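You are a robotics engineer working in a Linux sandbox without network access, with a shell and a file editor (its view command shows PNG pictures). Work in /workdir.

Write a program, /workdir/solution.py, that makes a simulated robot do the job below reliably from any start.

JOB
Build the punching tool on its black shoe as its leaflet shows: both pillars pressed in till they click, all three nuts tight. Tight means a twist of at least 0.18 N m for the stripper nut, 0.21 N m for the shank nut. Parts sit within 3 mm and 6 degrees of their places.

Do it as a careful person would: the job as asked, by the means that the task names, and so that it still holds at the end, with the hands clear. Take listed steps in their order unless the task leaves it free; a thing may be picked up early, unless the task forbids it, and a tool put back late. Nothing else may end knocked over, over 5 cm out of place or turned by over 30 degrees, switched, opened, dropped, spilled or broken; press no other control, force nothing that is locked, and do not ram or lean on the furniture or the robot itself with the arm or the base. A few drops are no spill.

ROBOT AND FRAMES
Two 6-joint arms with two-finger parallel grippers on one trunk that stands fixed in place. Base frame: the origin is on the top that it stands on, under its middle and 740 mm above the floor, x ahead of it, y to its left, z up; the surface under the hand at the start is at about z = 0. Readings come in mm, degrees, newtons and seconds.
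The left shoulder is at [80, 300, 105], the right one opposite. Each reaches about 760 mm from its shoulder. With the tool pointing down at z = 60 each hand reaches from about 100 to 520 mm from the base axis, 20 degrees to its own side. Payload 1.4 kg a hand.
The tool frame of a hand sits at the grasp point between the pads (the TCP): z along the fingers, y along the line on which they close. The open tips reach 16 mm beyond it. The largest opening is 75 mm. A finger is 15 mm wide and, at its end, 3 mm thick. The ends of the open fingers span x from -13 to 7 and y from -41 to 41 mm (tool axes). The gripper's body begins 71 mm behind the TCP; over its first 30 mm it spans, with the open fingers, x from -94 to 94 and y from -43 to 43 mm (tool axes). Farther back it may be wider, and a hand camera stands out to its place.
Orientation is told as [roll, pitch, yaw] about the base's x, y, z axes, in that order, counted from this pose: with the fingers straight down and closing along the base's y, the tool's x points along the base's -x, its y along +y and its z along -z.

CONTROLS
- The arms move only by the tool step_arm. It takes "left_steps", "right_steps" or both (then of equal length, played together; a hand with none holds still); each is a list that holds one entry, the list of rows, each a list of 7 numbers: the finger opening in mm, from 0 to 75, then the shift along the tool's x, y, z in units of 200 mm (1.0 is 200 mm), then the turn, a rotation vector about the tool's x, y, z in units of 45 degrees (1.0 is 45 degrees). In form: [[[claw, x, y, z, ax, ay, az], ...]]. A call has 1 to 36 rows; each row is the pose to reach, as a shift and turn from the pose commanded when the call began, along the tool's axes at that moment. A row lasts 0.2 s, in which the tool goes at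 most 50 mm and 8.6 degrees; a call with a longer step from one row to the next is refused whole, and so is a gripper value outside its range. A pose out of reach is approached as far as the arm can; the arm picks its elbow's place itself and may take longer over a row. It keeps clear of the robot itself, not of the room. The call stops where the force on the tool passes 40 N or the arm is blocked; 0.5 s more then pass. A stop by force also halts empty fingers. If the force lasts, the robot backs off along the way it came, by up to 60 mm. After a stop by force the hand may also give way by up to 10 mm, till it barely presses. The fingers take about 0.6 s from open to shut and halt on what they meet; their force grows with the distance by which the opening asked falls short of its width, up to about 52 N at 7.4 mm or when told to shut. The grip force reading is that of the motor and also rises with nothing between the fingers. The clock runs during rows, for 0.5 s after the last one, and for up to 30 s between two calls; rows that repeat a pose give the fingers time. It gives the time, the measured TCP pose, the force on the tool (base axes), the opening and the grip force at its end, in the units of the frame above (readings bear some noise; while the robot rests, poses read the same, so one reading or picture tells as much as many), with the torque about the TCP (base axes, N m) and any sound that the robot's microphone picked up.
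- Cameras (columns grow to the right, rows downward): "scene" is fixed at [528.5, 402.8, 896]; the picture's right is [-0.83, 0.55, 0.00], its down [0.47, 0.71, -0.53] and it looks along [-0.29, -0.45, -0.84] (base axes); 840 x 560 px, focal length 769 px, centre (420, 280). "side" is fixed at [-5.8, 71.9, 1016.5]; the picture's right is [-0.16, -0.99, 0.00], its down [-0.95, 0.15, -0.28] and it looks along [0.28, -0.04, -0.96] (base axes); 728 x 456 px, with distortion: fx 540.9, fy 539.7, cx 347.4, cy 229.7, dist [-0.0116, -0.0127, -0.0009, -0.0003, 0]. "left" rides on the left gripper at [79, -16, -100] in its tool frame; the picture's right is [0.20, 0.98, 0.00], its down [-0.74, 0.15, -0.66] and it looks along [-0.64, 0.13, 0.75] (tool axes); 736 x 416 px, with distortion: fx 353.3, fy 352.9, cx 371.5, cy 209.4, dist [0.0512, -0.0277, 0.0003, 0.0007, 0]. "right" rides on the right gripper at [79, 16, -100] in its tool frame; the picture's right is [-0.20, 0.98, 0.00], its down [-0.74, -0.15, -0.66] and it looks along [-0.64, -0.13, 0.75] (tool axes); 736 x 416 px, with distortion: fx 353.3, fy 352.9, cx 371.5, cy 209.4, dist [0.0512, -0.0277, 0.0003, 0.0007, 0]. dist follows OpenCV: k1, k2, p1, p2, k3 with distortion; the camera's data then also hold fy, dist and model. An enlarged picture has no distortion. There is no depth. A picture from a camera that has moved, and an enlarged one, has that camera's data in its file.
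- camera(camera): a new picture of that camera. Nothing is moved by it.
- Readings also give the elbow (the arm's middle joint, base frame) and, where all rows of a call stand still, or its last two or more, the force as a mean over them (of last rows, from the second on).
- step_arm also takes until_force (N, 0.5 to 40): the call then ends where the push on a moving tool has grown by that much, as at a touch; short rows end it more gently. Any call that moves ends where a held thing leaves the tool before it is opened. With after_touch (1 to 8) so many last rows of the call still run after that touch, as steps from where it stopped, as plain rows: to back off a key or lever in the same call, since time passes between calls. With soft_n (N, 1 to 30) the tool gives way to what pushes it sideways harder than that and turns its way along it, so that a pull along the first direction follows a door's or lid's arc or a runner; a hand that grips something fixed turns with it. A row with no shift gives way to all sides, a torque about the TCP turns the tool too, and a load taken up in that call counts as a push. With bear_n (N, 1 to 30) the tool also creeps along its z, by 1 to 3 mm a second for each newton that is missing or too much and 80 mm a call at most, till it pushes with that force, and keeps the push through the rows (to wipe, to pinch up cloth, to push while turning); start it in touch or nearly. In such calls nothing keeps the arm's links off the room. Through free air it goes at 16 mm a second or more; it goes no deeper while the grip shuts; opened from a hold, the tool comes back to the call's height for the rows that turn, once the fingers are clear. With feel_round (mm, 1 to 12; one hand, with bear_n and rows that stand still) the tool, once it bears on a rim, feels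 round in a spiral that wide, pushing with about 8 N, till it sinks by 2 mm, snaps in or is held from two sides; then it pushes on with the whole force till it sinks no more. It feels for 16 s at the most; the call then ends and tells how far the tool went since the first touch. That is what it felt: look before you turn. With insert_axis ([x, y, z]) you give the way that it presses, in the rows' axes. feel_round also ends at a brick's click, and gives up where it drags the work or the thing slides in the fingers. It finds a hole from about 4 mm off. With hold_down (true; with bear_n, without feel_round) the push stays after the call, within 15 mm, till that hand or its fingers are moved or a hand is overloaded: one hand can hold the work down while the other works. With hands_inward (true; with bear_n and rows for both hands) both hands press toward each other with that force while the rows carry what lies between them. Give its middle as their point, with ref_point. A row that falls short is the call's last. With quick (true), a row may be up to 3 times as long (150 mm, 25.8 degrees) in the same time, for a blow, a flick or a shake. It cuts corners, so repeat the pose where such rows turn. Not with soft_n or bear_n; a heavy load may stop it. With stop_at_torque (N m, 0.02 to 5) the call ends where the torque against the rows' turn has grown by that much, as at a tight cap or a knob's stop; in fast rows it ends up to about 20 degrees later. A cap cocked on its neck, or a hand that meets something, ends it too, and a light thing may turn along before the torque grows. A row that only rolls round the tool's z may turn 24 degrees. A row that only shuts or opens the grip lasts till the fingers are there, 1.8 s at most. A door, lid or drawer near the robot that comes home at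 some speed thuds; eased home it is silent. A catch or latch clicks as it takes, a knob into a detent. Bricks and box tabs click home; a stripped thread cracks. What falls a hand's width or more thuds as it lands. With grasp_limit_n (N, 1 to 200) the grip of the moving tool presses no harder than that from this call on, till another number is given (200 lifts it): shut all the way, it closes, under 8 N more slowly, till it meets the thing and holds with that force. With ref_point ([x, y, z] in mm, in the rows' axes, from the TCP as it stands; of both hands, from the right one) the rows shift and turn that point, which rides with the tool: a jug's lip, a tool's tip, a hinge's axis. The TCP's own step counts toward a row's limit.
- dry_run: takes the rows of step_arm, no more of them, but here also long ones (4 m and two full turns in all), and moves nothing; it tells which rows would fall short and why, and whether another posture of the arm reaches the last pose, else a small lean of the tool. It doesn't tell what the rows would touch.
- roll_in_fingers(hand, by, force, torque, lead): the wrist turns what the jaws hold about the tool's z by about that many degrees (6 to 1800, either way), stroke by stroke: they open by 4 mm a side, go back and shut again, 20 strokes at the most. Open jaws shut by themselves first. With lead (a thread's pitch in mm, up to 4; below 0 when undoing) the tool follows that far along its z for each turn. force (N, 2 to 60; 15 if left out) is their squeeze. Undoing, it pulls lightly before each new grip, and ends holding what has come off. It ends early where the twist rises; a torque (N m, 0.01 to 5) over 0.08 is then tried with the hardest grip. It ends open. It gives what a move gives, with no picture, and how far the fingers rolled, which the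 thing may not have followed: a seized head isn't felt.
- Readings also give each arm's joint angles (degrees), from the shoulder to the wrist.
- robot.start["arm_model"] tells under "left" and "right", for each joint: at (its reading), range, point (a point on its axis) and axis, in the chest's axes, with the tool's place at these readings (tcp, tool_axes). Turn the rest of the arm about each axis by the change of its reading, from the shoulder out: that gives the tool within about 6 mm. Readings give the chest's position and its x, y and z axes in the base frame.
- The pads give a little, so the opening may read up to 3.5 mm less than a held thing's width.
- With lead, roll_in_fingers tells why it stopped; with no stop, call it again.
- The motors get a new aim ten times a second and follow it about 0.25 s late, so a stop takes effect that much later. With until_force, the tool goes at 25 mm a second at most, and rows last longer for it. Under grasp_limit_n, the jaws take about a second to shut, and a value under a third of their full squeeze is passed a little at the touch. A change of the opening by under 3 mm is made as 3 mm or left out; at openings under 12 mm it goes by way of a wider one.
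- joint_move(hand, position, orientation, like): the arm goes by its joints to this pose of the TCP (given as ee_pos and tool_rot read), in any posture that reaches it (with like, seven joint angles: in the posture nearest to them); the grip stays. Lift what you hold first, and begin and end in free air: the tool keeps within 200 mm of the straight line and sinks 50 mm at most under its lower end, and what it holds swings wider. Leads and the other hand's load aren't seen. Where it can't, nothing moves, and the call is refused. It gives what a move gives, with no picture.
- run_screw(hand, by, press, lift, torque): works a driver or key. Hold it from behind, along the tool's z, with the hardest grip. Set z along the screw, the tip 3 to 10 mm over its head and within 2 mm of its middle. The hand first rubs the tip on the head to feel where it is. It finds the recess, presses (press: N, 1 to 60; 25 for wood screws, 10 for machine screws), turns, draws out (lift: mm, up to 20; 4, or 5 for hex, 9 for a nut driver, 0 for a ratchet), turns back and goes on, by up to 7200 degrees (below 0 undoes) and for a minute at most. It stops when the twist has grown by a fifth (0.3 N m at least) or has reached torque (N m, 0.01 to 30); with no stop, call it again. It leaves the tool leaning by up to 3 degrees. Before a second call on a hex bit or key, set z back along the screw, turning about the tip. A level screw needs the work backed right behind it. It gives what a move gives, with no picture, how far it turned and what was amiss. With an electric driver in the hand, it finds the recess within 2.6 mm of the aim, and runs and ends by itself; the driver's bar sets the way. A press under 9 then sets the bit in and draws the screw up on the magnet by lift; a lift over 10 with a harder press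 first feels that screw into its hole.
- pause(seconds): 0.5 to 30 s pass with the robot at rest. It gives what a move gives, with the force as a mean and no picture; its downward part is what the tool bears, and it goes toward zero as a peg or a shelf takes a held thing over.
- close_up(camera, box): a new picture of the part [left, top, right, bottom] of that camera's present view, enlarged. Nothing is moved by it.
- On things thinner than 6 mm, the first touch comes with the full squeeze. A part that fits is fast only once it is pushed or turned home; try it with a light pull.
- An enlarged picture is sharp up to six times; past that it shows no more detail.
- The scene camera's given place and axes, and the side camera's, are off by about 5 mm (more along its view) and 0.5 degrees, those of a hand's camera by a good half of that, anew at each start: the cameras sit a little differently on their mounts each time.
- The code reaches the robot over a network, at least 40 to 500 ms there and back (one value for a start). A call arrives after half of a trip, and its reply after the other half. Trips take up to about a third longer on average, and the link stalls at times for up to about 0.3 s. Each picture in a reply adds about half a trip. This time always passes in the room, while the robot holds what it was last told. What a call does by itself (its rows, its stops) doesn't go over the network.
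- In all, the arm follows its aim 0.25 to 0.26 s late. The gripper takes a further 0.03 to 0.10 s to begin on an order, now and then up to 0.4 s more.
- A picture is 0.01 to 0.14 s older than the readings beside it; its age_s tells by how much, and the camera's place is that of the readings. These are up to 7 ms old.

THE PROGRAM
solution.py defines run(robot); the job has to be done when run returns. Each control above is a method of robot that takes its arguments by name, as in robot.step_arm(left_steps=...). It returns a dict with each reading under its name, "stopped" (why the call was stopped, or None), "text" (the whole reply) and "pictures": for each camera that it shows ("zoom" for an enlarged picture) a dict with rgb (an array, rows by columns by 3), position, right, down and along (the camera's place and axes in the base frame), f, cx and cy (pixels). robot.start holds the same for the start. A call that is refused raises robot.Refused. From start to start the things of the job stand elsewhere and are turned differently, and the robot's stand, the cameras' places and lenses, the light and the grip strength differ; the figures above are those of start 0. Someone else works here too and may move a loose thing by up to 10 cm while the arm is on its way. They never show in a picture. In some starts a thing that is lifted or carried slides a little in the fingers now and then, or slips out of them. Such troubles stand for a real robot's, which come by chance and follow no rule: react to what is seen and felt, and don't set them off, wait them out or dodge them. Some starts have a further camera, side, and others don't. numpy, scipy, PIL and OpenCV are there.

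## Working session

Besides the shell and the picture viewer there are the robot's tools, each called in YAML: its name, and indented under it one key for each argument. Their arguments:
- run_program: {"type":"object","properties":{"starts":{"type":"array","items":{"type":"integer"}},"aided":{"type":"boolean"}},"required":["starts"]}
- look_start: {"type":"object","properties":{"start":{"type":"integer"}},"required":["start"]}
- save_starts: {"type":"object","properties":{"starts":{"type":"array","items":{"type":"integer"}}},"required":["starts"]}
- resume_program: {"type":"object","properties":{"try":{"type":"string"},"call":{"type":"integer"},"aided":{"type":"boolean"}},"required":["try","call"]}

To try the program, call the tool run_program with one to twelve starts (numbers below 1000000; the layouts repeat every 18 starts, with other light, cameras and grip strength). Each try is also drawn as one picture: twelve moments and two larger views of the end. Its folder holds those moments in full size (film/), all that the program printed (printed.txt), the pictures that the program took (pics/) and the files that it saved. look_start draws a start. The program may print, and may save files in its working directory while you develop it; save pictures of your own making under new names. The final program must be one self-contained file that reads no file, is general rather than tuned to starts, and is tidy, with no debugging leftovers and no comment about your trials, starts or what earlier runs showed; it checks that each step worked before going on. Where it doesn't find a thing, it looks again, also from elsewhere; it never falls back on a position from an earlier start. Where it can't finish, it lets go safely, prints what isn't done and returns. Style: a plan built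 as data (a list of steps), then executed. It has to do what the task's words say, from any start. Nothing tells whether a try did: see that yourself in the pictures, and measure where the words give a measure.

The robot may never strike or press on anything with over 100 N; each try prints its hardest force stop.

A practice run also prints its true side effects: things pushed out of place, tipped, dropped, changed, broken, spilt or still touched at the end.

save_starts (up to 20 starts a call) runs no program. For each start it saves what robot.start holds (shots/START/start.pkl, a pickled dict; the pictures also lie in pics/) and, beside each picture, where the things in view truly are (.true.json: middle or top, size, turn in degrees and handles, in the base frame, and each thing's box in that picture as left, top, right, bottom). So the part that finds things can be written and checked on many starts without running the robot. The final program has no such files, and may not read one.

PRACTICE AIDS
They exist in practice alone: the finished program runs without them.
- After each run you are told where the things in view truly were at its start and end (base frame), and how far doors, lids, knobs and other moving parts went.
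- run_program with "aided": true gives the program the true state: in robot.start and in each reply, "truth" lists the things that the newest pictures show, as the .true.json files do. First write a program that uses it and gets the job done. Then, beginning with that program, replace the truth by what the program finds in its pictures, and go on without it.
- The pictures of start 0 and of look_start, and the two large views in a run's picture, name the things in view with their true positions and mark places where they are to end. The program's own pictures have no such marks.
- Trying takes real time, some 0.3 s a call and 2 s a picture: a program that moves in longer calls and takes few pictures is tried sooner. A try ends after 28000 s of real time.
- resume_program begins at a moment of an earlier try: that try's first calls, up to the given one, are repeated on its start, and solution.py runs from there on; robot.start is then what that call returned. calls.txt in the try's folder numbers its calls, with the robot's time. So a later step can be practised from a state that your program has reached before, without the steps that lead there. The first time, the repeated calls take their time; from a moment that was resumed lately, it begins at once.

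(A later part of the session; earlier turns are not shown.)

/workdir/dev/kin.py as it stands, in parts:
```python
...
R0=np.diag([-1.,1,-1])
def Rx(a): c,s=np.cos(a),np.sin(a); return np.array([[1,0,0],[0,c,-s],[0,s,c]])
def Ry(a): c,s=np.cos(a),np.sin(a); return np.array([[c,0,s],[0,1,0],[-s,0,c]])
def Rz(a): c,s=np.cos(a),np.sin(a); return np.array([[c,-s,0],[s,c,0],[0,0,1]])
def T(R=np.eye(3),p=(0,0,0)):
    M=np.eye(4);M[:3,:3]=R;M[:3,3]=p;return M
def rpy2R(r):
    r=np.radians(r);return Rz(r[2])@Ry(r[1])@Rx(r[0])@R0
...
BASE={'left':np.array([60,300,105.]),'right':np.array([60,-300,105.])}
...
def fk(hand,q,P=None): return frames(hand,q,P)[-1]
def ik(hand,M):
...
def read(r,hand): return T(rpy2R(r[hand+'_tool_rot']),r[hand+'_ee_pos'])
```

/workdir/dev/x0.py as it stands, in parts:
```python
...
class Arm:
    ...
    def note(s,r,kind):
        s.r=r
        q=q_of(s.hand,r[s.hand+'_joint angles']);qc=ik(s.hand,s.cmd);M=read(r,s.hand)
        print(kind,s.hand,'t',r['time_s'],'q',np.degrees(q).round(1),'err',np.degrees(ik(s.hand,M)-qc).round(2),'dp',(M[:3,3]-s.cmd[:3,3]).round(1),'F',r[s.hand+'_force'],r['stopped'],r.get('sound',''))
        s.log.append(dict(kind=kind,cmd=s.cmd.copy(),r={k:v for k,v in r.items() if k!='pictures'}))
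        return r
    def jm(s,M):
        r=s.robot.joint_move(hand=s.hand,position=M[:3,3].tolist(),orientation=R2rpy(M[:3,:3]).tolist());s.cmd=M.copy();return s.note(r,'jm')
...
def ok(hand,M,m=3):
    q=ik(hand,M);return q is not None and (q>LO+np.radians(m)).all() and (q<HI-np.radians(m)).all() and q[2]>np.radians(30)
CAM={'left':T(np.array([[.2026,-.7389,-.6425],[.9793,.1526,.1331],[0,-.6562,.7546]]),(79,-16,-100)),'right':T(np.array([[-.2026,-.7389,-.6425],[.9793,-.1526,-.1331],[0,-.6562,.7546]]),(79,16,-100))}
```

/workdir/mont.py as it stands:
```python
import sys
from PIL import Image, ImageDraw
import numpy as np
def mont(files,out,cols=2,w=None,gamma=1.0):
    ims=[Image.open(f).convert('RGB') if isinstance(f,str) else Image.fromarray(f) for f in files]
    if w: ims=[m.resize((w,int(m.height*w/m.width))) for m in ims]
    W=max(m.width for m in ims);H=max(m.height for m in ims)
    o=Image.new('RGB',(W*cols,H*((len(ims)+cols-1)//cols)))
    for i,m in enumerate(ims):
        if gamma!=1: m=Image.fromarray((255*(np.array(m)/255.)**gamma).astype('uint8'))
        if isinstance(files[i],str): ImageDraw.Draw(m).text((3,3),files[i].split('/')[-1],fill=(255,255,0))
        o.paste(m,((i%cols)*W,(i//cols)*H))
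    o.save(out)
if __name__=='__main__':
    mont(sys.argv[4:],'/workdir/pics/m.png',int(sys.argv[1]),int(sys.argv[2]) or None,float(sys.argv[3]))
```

View /workdir/pics/m.png

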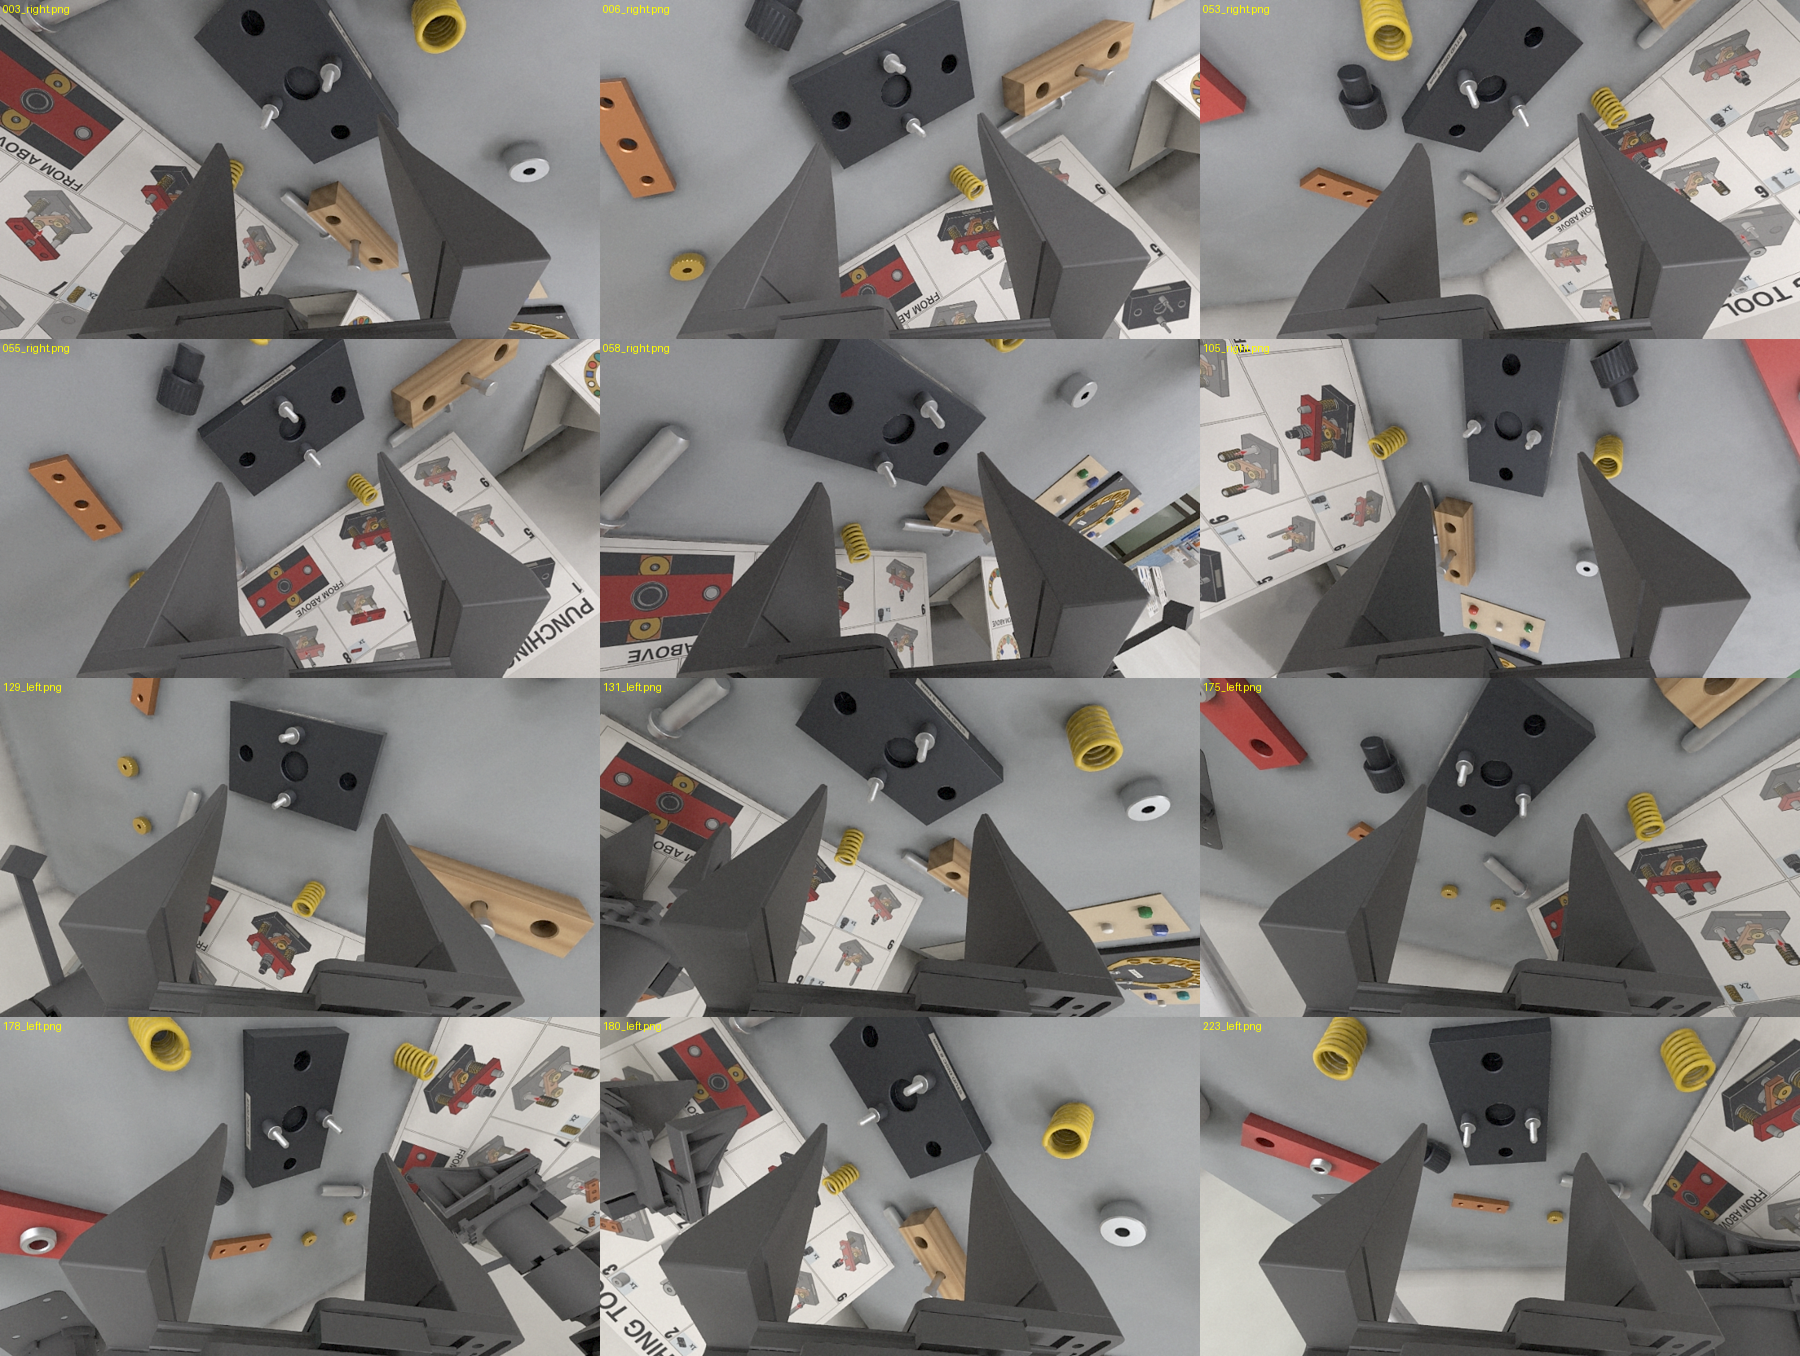

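```bash
cd /workdir/dev && cat >> x0.py <<'EOF'
import time
def jgo(s,M,w=None,hold=1,fast=1,**kw):
    if w is not None:s.w=w
    q0=ik(s.hand,s.cmd);q1=ik(s.hand,M)
    n=1
    while True:
        P=[fk(s.hand,q0+(q1-q0)*i/n) for i in range(n+1)]
        if all(np.linalg.norm(a[:3,3]-b[:3,3])<45*fast and Rot.from_matrix(a[:3,:3].T@b[:3,:3]).magnitude()<np.radians(8*fast) for a,b in zip(P,P[1:])):break
        n+=1
    rows=[]
    for A in P[1:]+[P[-1]]*hold:
        D=np.linalg.inv(s.cmd)@A;rows.append([float(x) for x in [s.w,*(D[:3,3]/200),*(Rot.from_matrix(D[:3,:3]).as_rotvec(degrees=True)/45)]])
    t=time.time()
    r=s.robot.step_arm(**{s.hand+'_steps':[rows]},**kw);s.cmd=M.copy()
    print('rows',len(rows),'real',round(time.time()-t,2),[l for l in r['text'].split('\n') if not l.startswith(('time_s','left_','right_','chest')) and 'joints allow' not in l])
    assert 'out of reach' not in r['text'] and not r['stopped']
    return s.note(r,'go')
Arm.jgo=jgo
def zoom(robot,cam,C,P,half,f=353.3,cx=371.5,cy=209.4,W=736,H=416):
    d=np.linalg.inv(C)@[*P,1];u=cx+f*d[0]/d[2];v=cy+f*d[1]/d[2];h=min(half*f/d[2],H/2)
    w=h*W/H;u=np.clip(u,w,W-w);v=np.clip(v,h,H-h)
    t=time.time()
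    r=robot.close_up(camera=cam,box=[int(u-w),int(v-h),int(u+w),int(v+h)]);print('zoom real',round(time.time()-t,2));return r
EOF
cat > ../solution.py <<'EOF'
import sys;sys.path.insert(0,'/workdir/dev')
from x0 import *
def run(robot):
    rng=np.random.default_rng(1);out=[]
    tr=robot.start['truth']
    A={h:Arm(robot,h) for h in('left','right')}
    home={h:T(rpy2R([0,-10,0]),(380,300 if h=='left' else -300,130)) for h in A}
    for h in A: A[h].jm(home[h])
    for h in A:
        for w in(75,50,25,0):
            A[h].jgo(home[h],w=w,hold=4)
            out.append(dict(hand=h,what='finger',r=A[h].r,c=robot.close_up(camera=h,box=[0,0,736,416])))
            out.append(dict(hand=h,what='fingerz',r=A[h].r,c=robot.close_up(camera=h,box=[210,100,530,280])))
        A[h].w=75
    for hand,name,k,half in [('right','die shoe',0,80),('right','shank nut',0,35),('right','stripper bar',0,50),('right','stripper nut',1,25),('right','guide pillar',1,60),('right','punch plate',0,80),('left','round die',0,25),('left','round punch',0,70),('left','die spring',0,35)]:
        a=A[hand];o=A['left' if hand=='right' else 'right']
        if np.linalg.norm(o.cmd-home[o.hand])>1:o.jgo(home[o.hand])
        c0=np.array([t['centre'] for t in tr if t['name']==name][k]);n=0;tries=0
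        while n<3 and tries<20000:
            tries+=1
            az=np.arctan2(c0[1]-BASE[hand][1],c0[0]-60)
            R=Rz(az)@Ry(np.radians(rng.uniform(-45,35)))@Rx(np.radians(rng.uniform(-25,25)))@Rz(np.radians([-70,0,70][n]+rng.uniform(-30,30)))@R0
            C=T(R)@CAM[hand];d=rng.uniform(190,260)
            view=C[:3,2]-0.2*C[:3,1];view/=np.linalg.norm(view)
            p=c0-view*d-C[:3,3];M=T(R,p)
            if not ok(hand,M,5) or p[2]<100 or p[0]>420 or view[2]>-0.6 or np.hypot(*(p+C[:3,3])[:2])<150 or np.hypot(*(p+C[:3,3]-BASE[hand])[:2])<130: continue
            n+=1
            a.jgo(M)
            out.append(dict(hand=hand,what=name,r=a.r,c=zoom(robot,hand,M@CAM[hand],c0,half*1.3)))
        pickle.dump((robot.start,out),open('out.pkl','wb'))
    # the fingers of one hand seen by the other
    for h in A:A[h].jgo(home[h])
    A['left'].jgo(T(rpy2R([0,0,-30]),(280,90,90)))
    for yaw,pitch in((0,-30),(-50,-30),(40,-30)):
      best=None
      A['left'].jgo(T(rpy2R([0,0,-30+yaw]),(280,90,110)))
      M=T(rpy2R([0,-35,55]),(210,-70,110));assert ok('right',M)
      A['right'].jgo(M)
      out.append(dict(hand='right',what='other',r=A['right'].r,c=robot.close_up(camera='right',box=[0,0,736,416])))
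    pickle.dump((robot.start,out),open('out.pkl','wb'))
EOF
```

```text
(no output)
```

run_program:
  starts: [0]
  aided: true

```text
start 0: the program ran to its end; ended at 152 s after 93 calls; force stops 0; side effects: none; picture: runs/005_start0/film.png
truly, at the start (base frame, mm): die shoe middle [330.0, -50.0, 28.0], turned -90.0 degrees; die spring middle [231.0, -39.0, 22.0], turned -11.0 degrees; die spring middle [476.0, -7.0, 22.0], turned -32.0 degrees; round die middle [217.0, 118.0, 11.0], turned -98.0 degrees; stripper bar middle [277.0, -242.0, 5.0], turned -111.0 degrees; punch plate middle [112.0, -110.0, 13.0], turned 135.0 degrees; round punch middle [400.0, 145.0, 37.0], turned -90.0 degrees; guide pillar middle [443.0, 104.0, 11.0], turned -83.0 degrees; stripper nut middle [479.0, -284.0, 7.0], turned -78.0 degrees; guide pillar middle [442.0, -199.0, 11.0], turned 160.0 degrees; stripper nut middle [394.0, -292.0, 7.0], turned 89.0 degrees; shank nut middle [241.0, -105.0, 15.0], turned -55.0 degrees; round stone middle [384.0, 322.0, 10.0], turned -90.0 degrees; hexagon stone middle [386.0, 378.0, 9.0], turned -76.0 degrees; hexagon stone middle [278.0, 320.0, 9.0], turned -50.0 degrees; necklace leaflet middle [609.0, 540.0, 133.0], turned -90.0 degrees
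truly, at the end (base frame, mm): die shoe middle [330.0, -50.0, 28.0], turned -90.0 degrees; die spring middle [231.0, -39.0, 22.0], turned -11.0 degrees; die spring middle [476.0, -7.0, 22.0], turned -32.0 degrees; round die middle [217.0, 118.0, 11.0], turned -98.0 degrees; stripper bar middle [277.0, -242.0, 5.0], turned -111.0 degrees; punch plate middle [112.0, -110.0, 13.0], turned 135.0 degrees; round punch middle [400.0, 145.0, 37.0], turned -90.0 degrees; guide pillar middle [443.0, 104.0, 11.0], turned -83.0 degrees; stripper nut middle [479.0, -284.0, 7.0], turned -78.0 degrees; guide pillar middle [442.0, -199.0, 11.0], turned 160.0 degrees; stripper nut middle [394.0, -292.0, 7.0], turned 89.0 degrees; shank nut middle [241.0, -105.0, 15.0], turned -55.0 degrees; hexagon stone middle [278.0, 320.0, 9.0], turned -50.0 degrees; round stone middle [384.0, 322.0, 10.0], turned -90.0 degrees; square stone middle [280.0, 380.0, 9.0], turned -70.0 degrees; hexagon stone middle [386.0, 378.0, 9.0], turned -76.0 degrees
t 114.2 q [-44.1 -10.4 124.   42.5 -25.2  63.2] err [ 0.11 -0.14  0.13  0.23  0.1  -0.06] dp [-0.9  1.3 -0.6] F [-0.5, 0.9, -0.8] None 
zoom real 0.73
rows 14 real 2.32 []
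go left t 118.1 q [-12.9  23.7  76.   80.4  18.7  10.9] err [-0.23 -0.27  0.25 -0.27 -0.21 -0.14] dp [-0.4 -0.8  0.2] F [-0.8, 0.4, -0.6] None 
zoom real 0.59
rows 10 real 1.49 []
go left t 121.2 q [-13.3  20.5  76.1  81.6  15.6 -54.2] err [ 0.17  0.32  0.19 -0.04  0.21  0.52] dp [-0.1  0.8 -2.3] F [-0.1, -0.1, 0.2] None 
zoom real 0.78
rows 21 real 2.81 []
go left t 126.6 q [-58.8  20.6  76.2  81.9   7.1  52. ] err [ 0.25 -0.08 -0.13  0.06  0.45 -0.23] dp [0.  0.  0.8] F [-0.1, 0.4, -0.5] None 
zoom real 0.61
rows 10 real 1.75 []
go left t 129.7 q [-52.9  24.3  80.6  72.7  16.6  -8.2] err [-0.23 -0.19 -0.18  0.13 -0.03  0.06] dp [-1.  -0.8  1.8] F [0.2, -0.1, 1.0] None 
zoom real 0.76
rows 10 real 1.94 []
go left t 132.8 q [-40.8   1.4 109.8  54.2  31.2 -62.4] err [-0.08  0.53 -0.46  0.43 -0.1   0.15] dp [ 0.2 -0.5 -0.9] F [1.8, -0.8, 0.1] None 
zoom real 0.62
rows 10 real 1.99 []
go left t 136.0 q [-0.1 10.5 91.  68.3  0.1 -0.2] err [-0.12 -0.34  0.36 -0.22  0.16 -0.22] dp [-0.7 -1.3  0.2] F [-1.0, 1.0, -0.1] None 
rows 2 real 0.75 []
go right t 137.1 q [ 0.  10.6 91.1 68.5  0.3 -0.3] err [ 0.04 -0.22  0.47 -0.05  0.36 -0.26] dp [-1.8 -1.  -0.9] F [-2.7, -0.3, -0.4] None 
rows 7 real 1.25 []
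go left t 139.3 q [-42.   16.3  93.2  69.6   0.1 -11.8] err [-0.   -0.47 -0.07 -0.3   0.13  0.2 ] dp [ 1.1 -1.3  2.4] F [-0.9, -0.4, 1.4] None 
rows 2 real 0.52 []
go left t 140.4 q [-42.   16.3  89.4  74.2   0.1 -11.9] err [-0.02 -0.2   0.34 -0.25  0.08  0.08] dp [-0.5  0.1 -0.4] F [0.5, 0.3, -0.4] None 
rows 9 real 1.64 []
go right t 142.9 q [ 57.3 -21.9 129.3  37.6   1.4   2. ] err [-0.2   0.07 -0.48  0.4  -0.1  -0.  ] dp [0.8 0.  1.9] F [-0.6, 1.4, -2.5] None 
rows 8 real 1.44 []
go left t 145.6 q [-47.8  15.4  90.5  74.3   0.1  31.9] err [ 0.19  0.47 -0.5   0.3   0.06 -0.01] dp [ 1.2 -0.1 -0.3] F [0.4, -0.1, 0.6] None 
rows 2 real 0.7 []
go right t 146.8 q [ 57.4 -21.9 129.4  37.6   1.4   2. ] err [-0.04  0.02 -0.33  0.31  0.03  0.05] dp [0.3 0.  1.4] F [0.3, 0.9, 0.7] None 
rows 13 real 2.39 []
go left t 150.5 q [-37.6  13.5  93.   73.6   0.1 -47.3] err [-0.09  0.39 -0.28  0.04  0.01  0.21] dp [ 0.5 -0.9 -0.8] F [0.5, 0.0, -0.1] None 
rows 2 real 0.62 []
go right t 151.6 q [ 57.4 -21.9 129.4  37.6   1.4   2. ] err [-0.04  0.02 -0.33  0.31  0.03  0.05] dp [0.3 0.  1.4] F [1.1, 1.5, 0.5] None
```

```bash
cd /workdir; d=$(ls -d runs/* | tail -1); grep real $d/printed.txt | head -50 | tr '\n' ';'; python3 mont.py 3 640 0.7 $(ls $d/pics/*zoom.png | sed -n 17,31p); cp pics/m.png pics/m1.png;  python3 mont.py 3 640 0.7 $(ls $d/pics/*zoom.png | sed -n 32,46p)
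```

```text
rows 5 real 0.85 [];rows 5 real 1.25 [];rows 5 real 1.32 [];rows 5 real 1.38 [];rows 5 real 0.82 [];rows 5 real 1.25 [];rows 5 real 0.91 [];rows 5 real 1.31 [];rows 8 real 1.24 [];zoom real 0.6;rows 7 real 1.47 [];zoom real 0.81;rows 14 real 1.85 [];zoom real 0.62;rows 22 real 2.97 [];zoom real 0.87;rows 16 real 2.85 [];zoom real 0.66;rows 9 real 1.83 [];zoom real 0.81;rows 24 real 3.05 [];zoom real 0.75;rows 9 real 1.73 [];zoom real 0.62;rows 13 real 2.31 [];zoom real 0.75;rows 23 real 3.3 [];zoom real 0.78;rows 14 real 2.46 [];zoom real 0.63;rows 10 real 1.56 [];zoom real 0.75;rows 20 real 3.48 [];zoom real 0.78;rows 10 real 1.54 [];zoom real 0.6;rows 8 real 1.57 [];zoom real 0.76;rows 13 real 2.49 [];zoom real 0.66;rows 14 real 1.77 [];zoom real 0.73;rows 10 real 1.72 [];zoom real 0.63;rows 20 real 3.45 [];rows 18 real 3.06 [];zoom real 0.61;rows 14 real 2.2 [];zoom real 0.73;rows 13 real 1.68 [];
```

View /workdir/pics/m1.png

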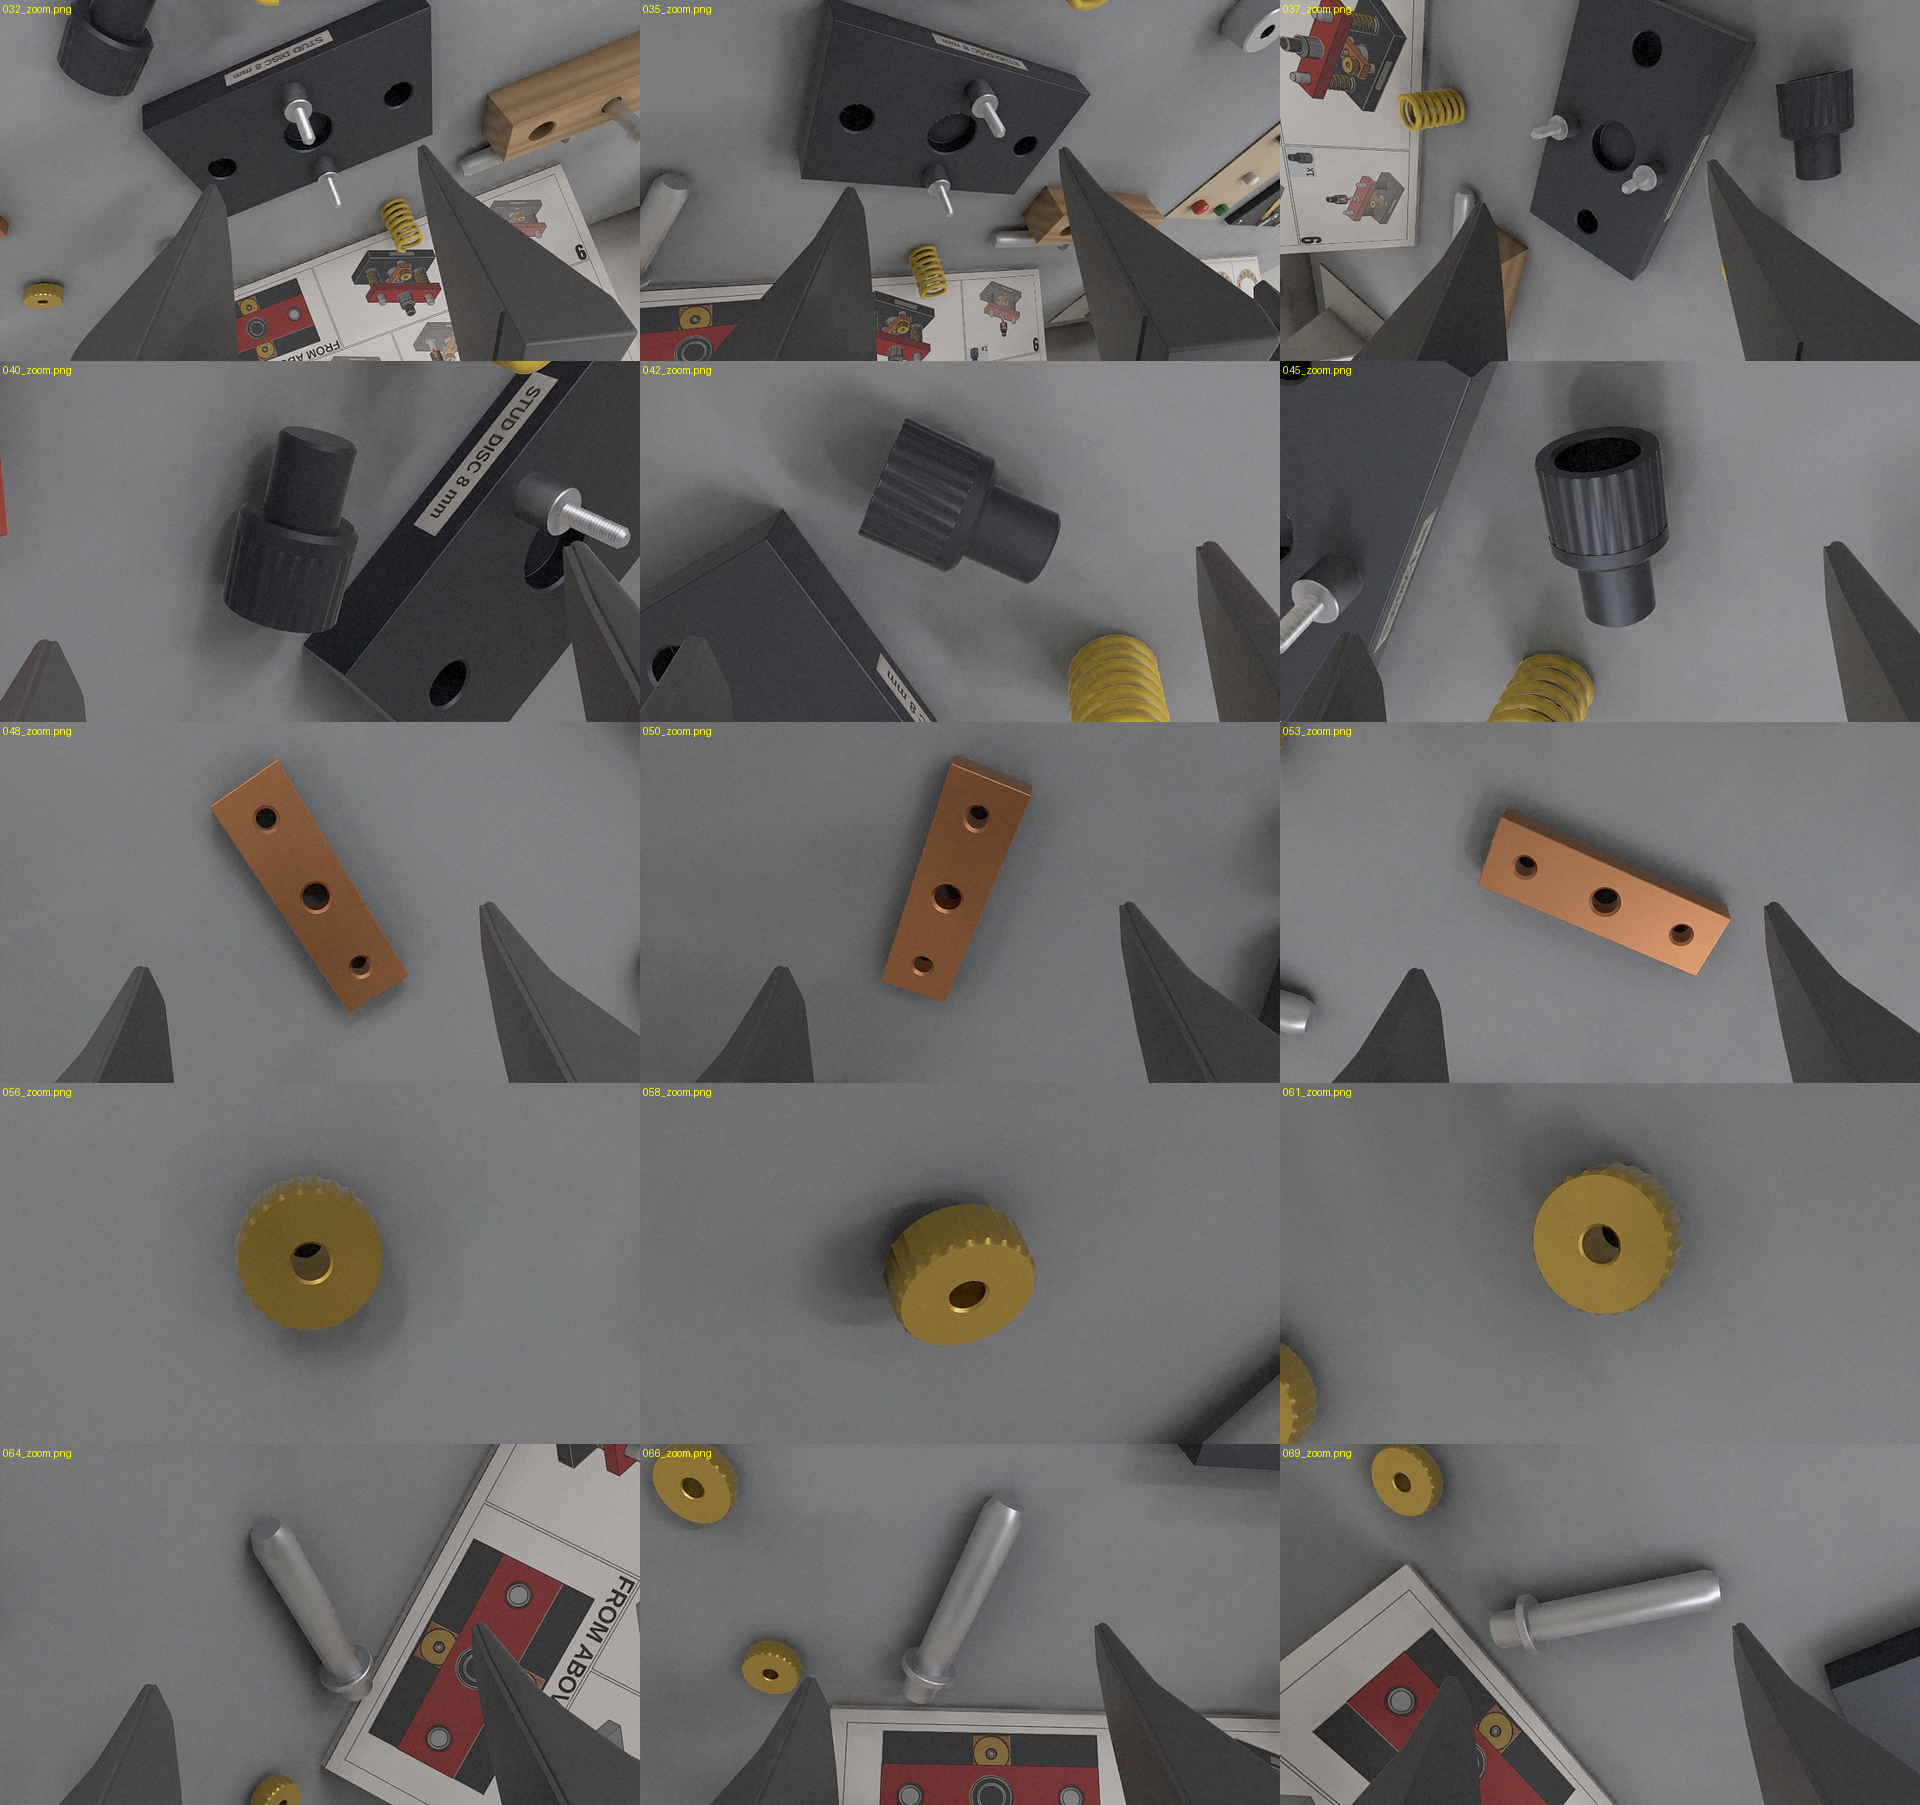

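View /workdir/pics/m.png

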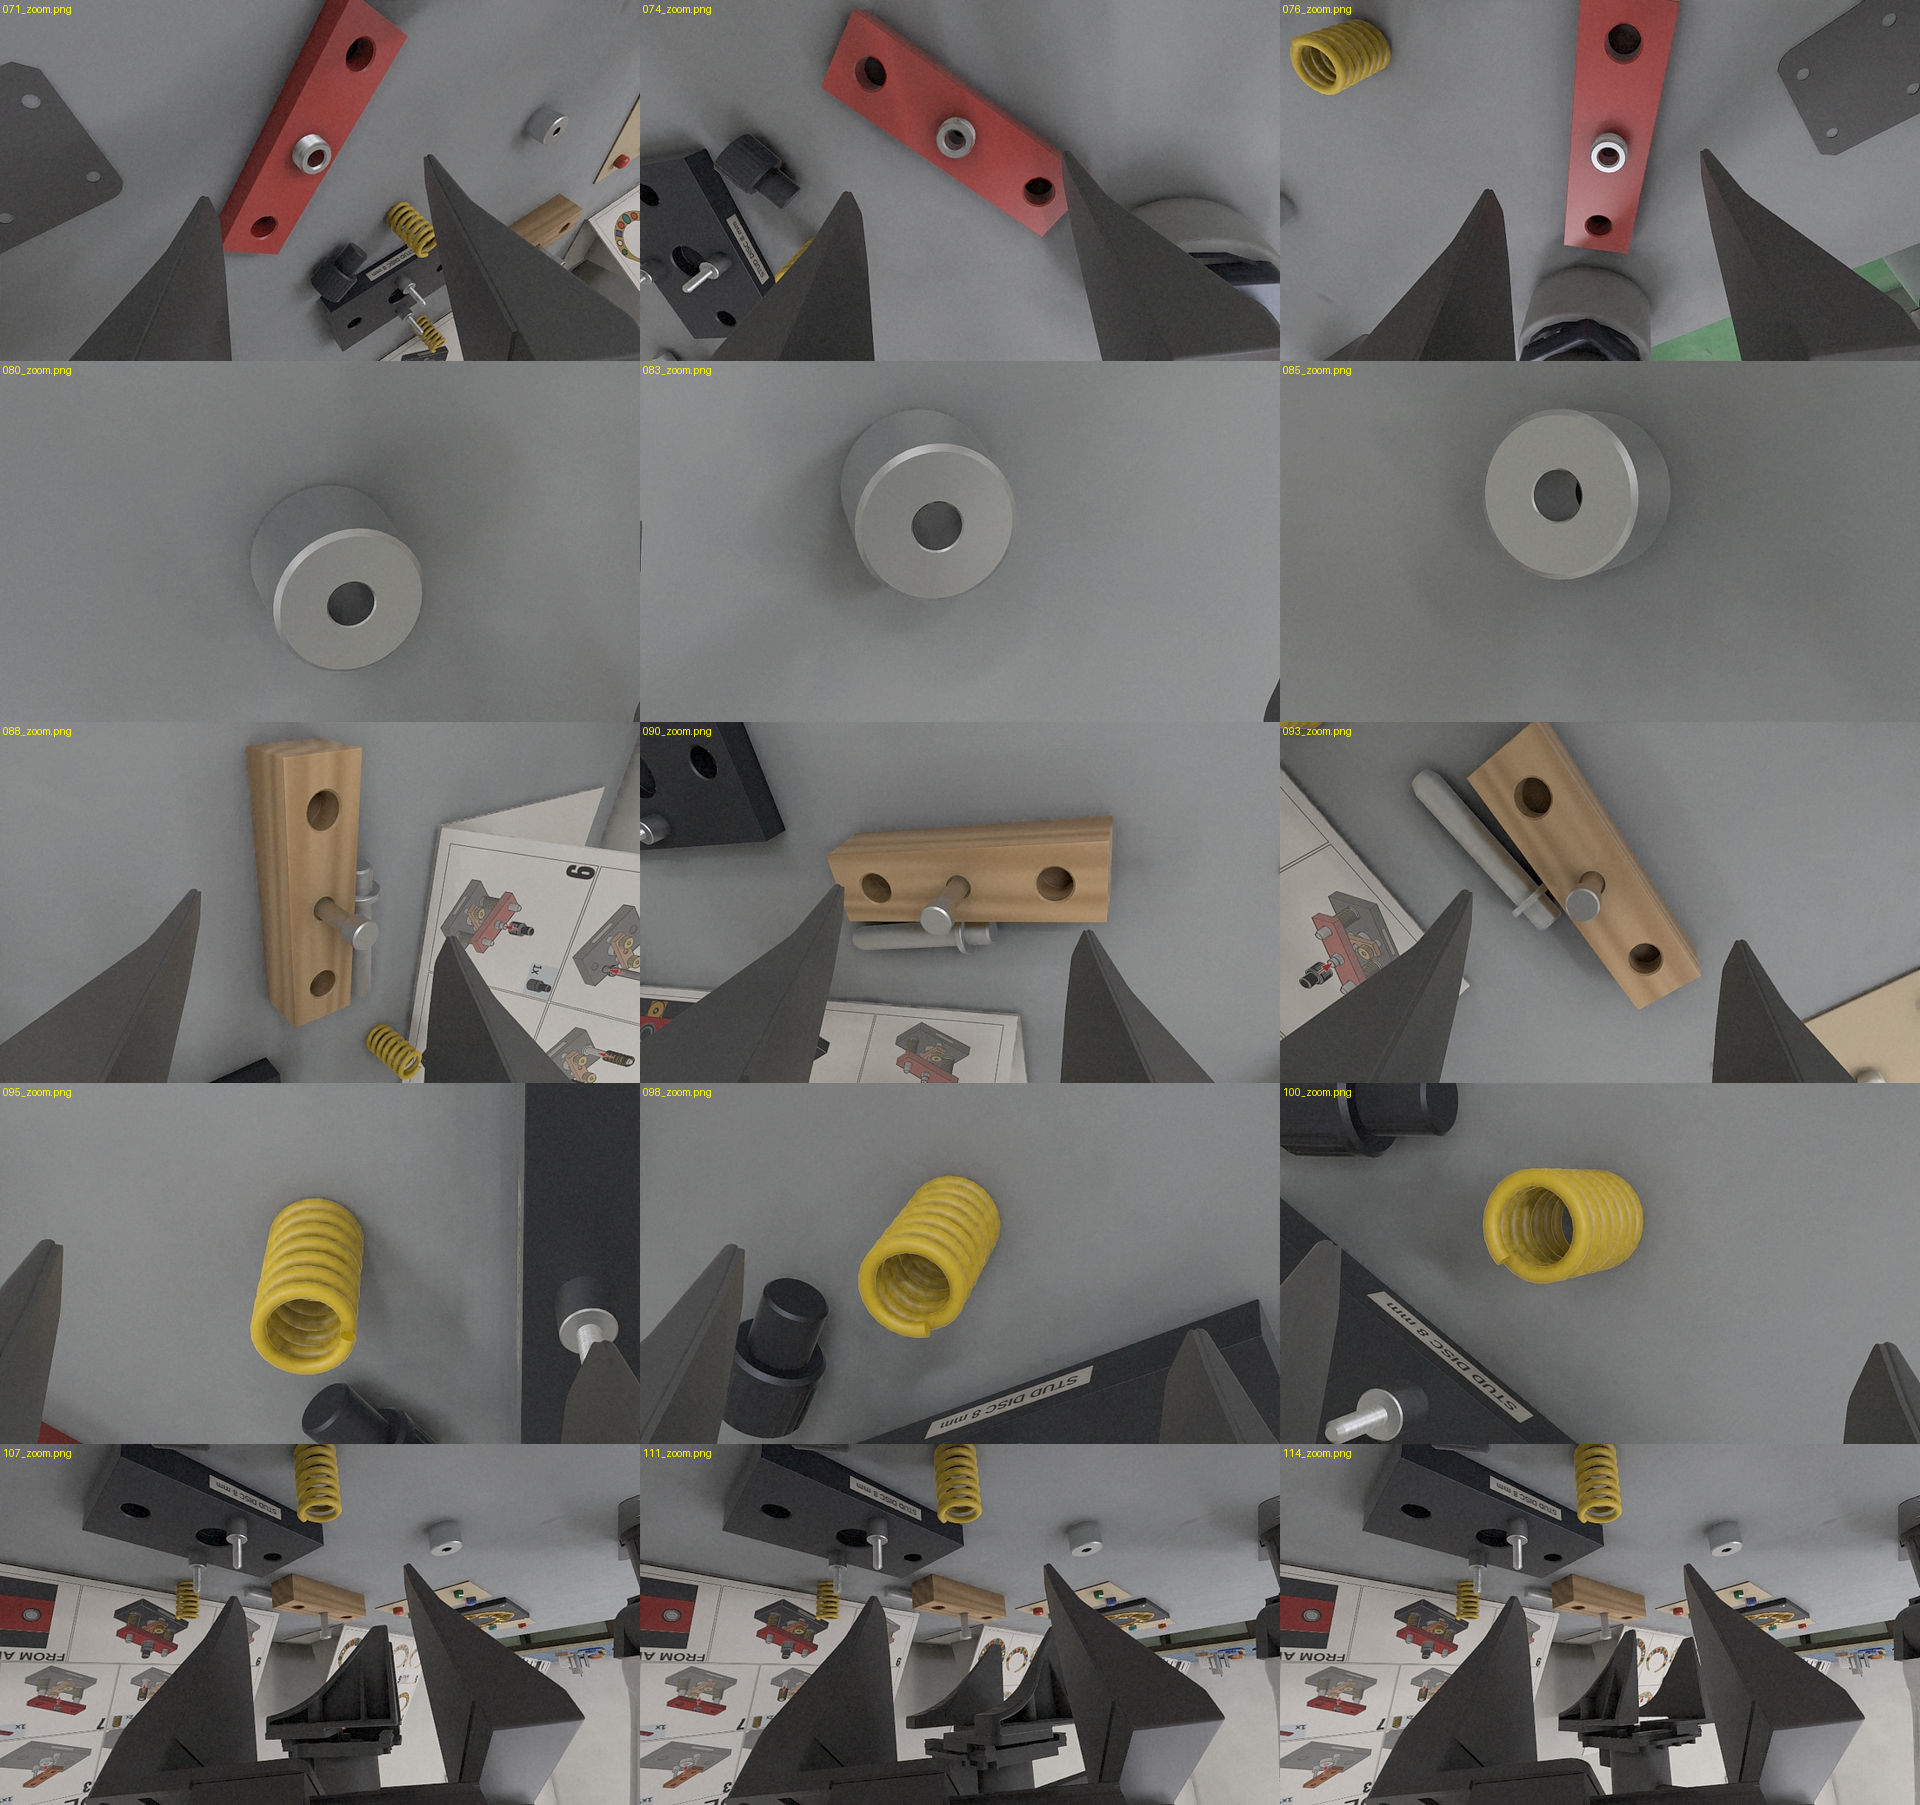

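```bash
cd /workdir; d=runs/005_start0; python3 mont.py 2 0 0.5 $(ls $d/pics/*zoom.png | sed -n '9p;10p;13p;14p;15p;16p'); python3 - <<'EOF'
import pickle,sys
sys.path.insert(0,'dev')
from x0 import *
s,o=pickle.load(open('runs/005_start0/out.pkl','rb'))
for e in o[::3]:
    c=e['c']['pictures']['zoom'];h=e['hand']
    C=T(np.array([c['right'],c['down'],c['along']]).T,c['position']);X=np.linalg.inv(read(e['r'],h))@C
    print(e['what'],h,e['r'][h+'_width'],c['f'],c['cx'],c['cy'],c['rgb'].shape,X[:3,3].round(2),Rot.from_matrix(X[:3,:3]).as_rotvec(degrees=True).round(2))
EOF
```

```text
finger left 74.9 357.8 372.5 209.4 (416, 736, 3) [ 79.16 -17.01 -99.16] [-34.33 -27.9   74.79]
fingerz left 50.2 818.4 371.6 252.5 (416, 736, 3) [ 79.29 -17.11 -99.22] [-34.33 -27.88  74.74]
finger left 0.0 357.8 372.5 209.4 (416, 736, 3) [ 79.36 -17.14 -99.26] [-34.34 -27.93  74.77]
fingerz right 74.9 818.4 371.6 252.5 (416, 736, 3) [ 77.53  16.07 -99.58] [-29.43 -36.25  96.83]
finger right 25.1 357.8 372.5 209.4 (416, 736, 3) [ 77.53  16.07 -99.58] [-29.43 -36.26  96.83]
fingerz right 0.0 818.4 371.6 252.5 (416, 736, 3) [ 77.53  16.07 -99.58] [-29.43 -36.26  96.83]
die shoe right 74.9 477.0 369.1 279.2 (416, 736, 3) [ 77.83  16.17 -99.77] [-29.54 -36.19  96.9 ]
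shank nut right 74.9 998.7 369.6 408.5 (416, 736, 3) [ 77.97  16.24 -99.62] [-29.56 -36.29  96.93]
stripper bar right 74.9 732.7 369.3 354.4 (416, 736, 3) [ 77.42  16.08 -99.19] [-29.48 -36.21  96.83]
stripper nut right 74.9 1465.6 370.2 502.9 (416, 736, 3) [ 77.92  16.09 -99.66] [-29.5  -36.23  96.87]
guide pillar right 74.9 590.6 369.2 324.7 (416, 736, 3) [ 77.72  16.21 -99.54] [-29.56 -36.21  96.85]
punch plate right 74.9 445.6 369.1 260.8 (416, 736, 3) [ 77.84  15.84 -99.61] [-29.58 -36.28  96.82]
round die left 74.9 1534.2 370.1 516.8 (416, 736, 3) [ 79.14 -16.87 -99.53] [-34.31 -27.91  74.68]
round punch left 74.9 568.3 369.2 320.1 (416, 736, 3) [ 79.29 -17.12 -99.16] [-34.38 -27.9   74.75]
die spring left 74.9 1154.2 369.7 440.0 (416, 736, 3) [ 79.31 -16.8  -99.03] [-34.32 -27.92  74.71]
other right 74.9 357.8 372.5 209.4 (416, 736, 3) [ 77.72  16.14 -99.71] [-29.49 -36.2   96.88]
```

View /workdir/pics/m.png

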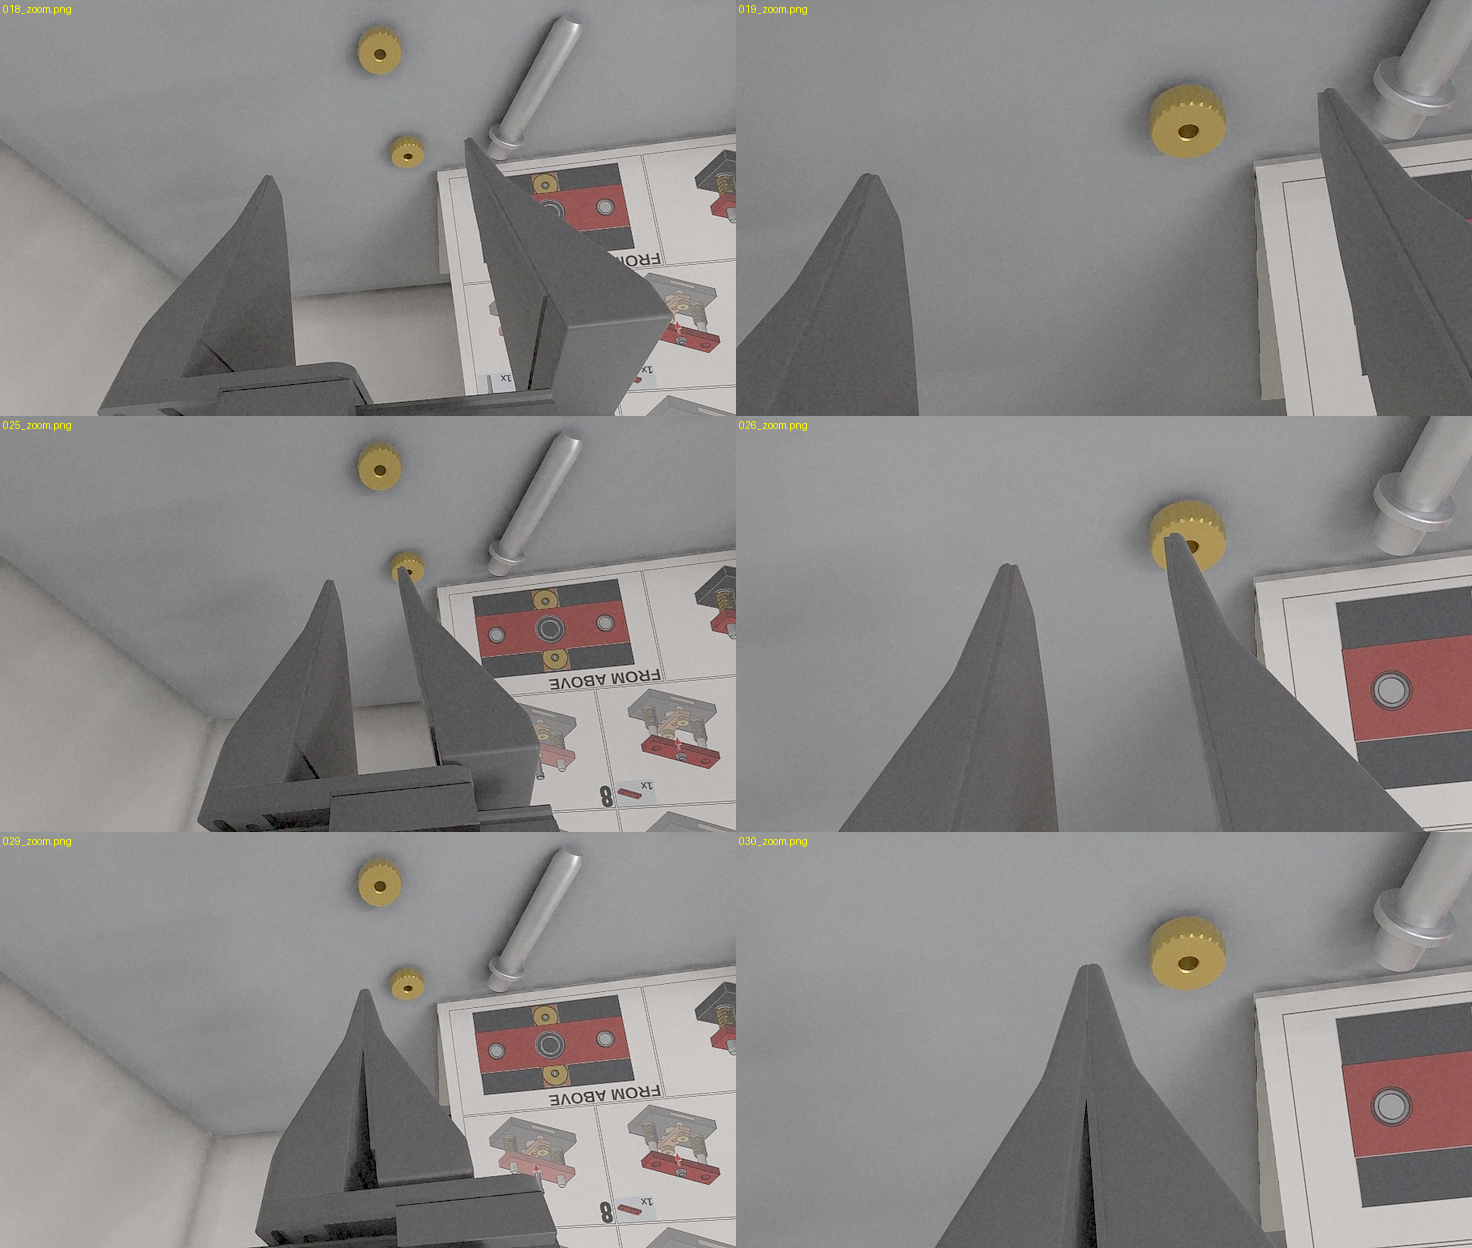

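```bash
cd /workdir; python3 - <<'EOF'
import pickle,sys,cv2
sys.path.insert(0,'dev')
from x0 import *
from mont import mont
s,o=pickle.load(open('runs/005_start0/out.pkl','rb'))
ims=[]
for i in (8,9,1,0):
    c=o[i]['c']['pictures']['zoom'];im=(255*(c['rgb']/255.)**.5).astype('uint8')
    im=cv2.resize(im,None,fx=1.3,fy=1.3,interpolation=cv2.INTER_CUBIC)
    for x in range(0,736,50):
        cv2.line(im,(int(x*1.3),0),(int(x*1.3),8),(255,0,0));cv2.putText(im,str(x),(int(x*1.3),20),0,.35,(255,0,0))
        for y in range(0,416,50): cv2.circle(im,(int(x*1.3),int(y*1.3)),1,(255,0,0))
    for y in range(0,416,50): cv2.putText(im,str(y),(0,int(y*1.3)),0,.35,(255,0,0))
    ims.append(im)
mont(ims,'pics/m.png',2)
c=o[-3]['c']['pictures']['zoom']['rgb'];d=o[-1]['c']['pictures']['zoom']['rgb']
mont([cv2.resize(x[190:416,270:520][::-1,::-1],None,fx=3.5,fy=3.5,interpolation=cv2.INTER_CUBIC) for x in(c,d)],'pics/m1.png',2,gamma=.5)
EOF
```

```text
(no output)
```

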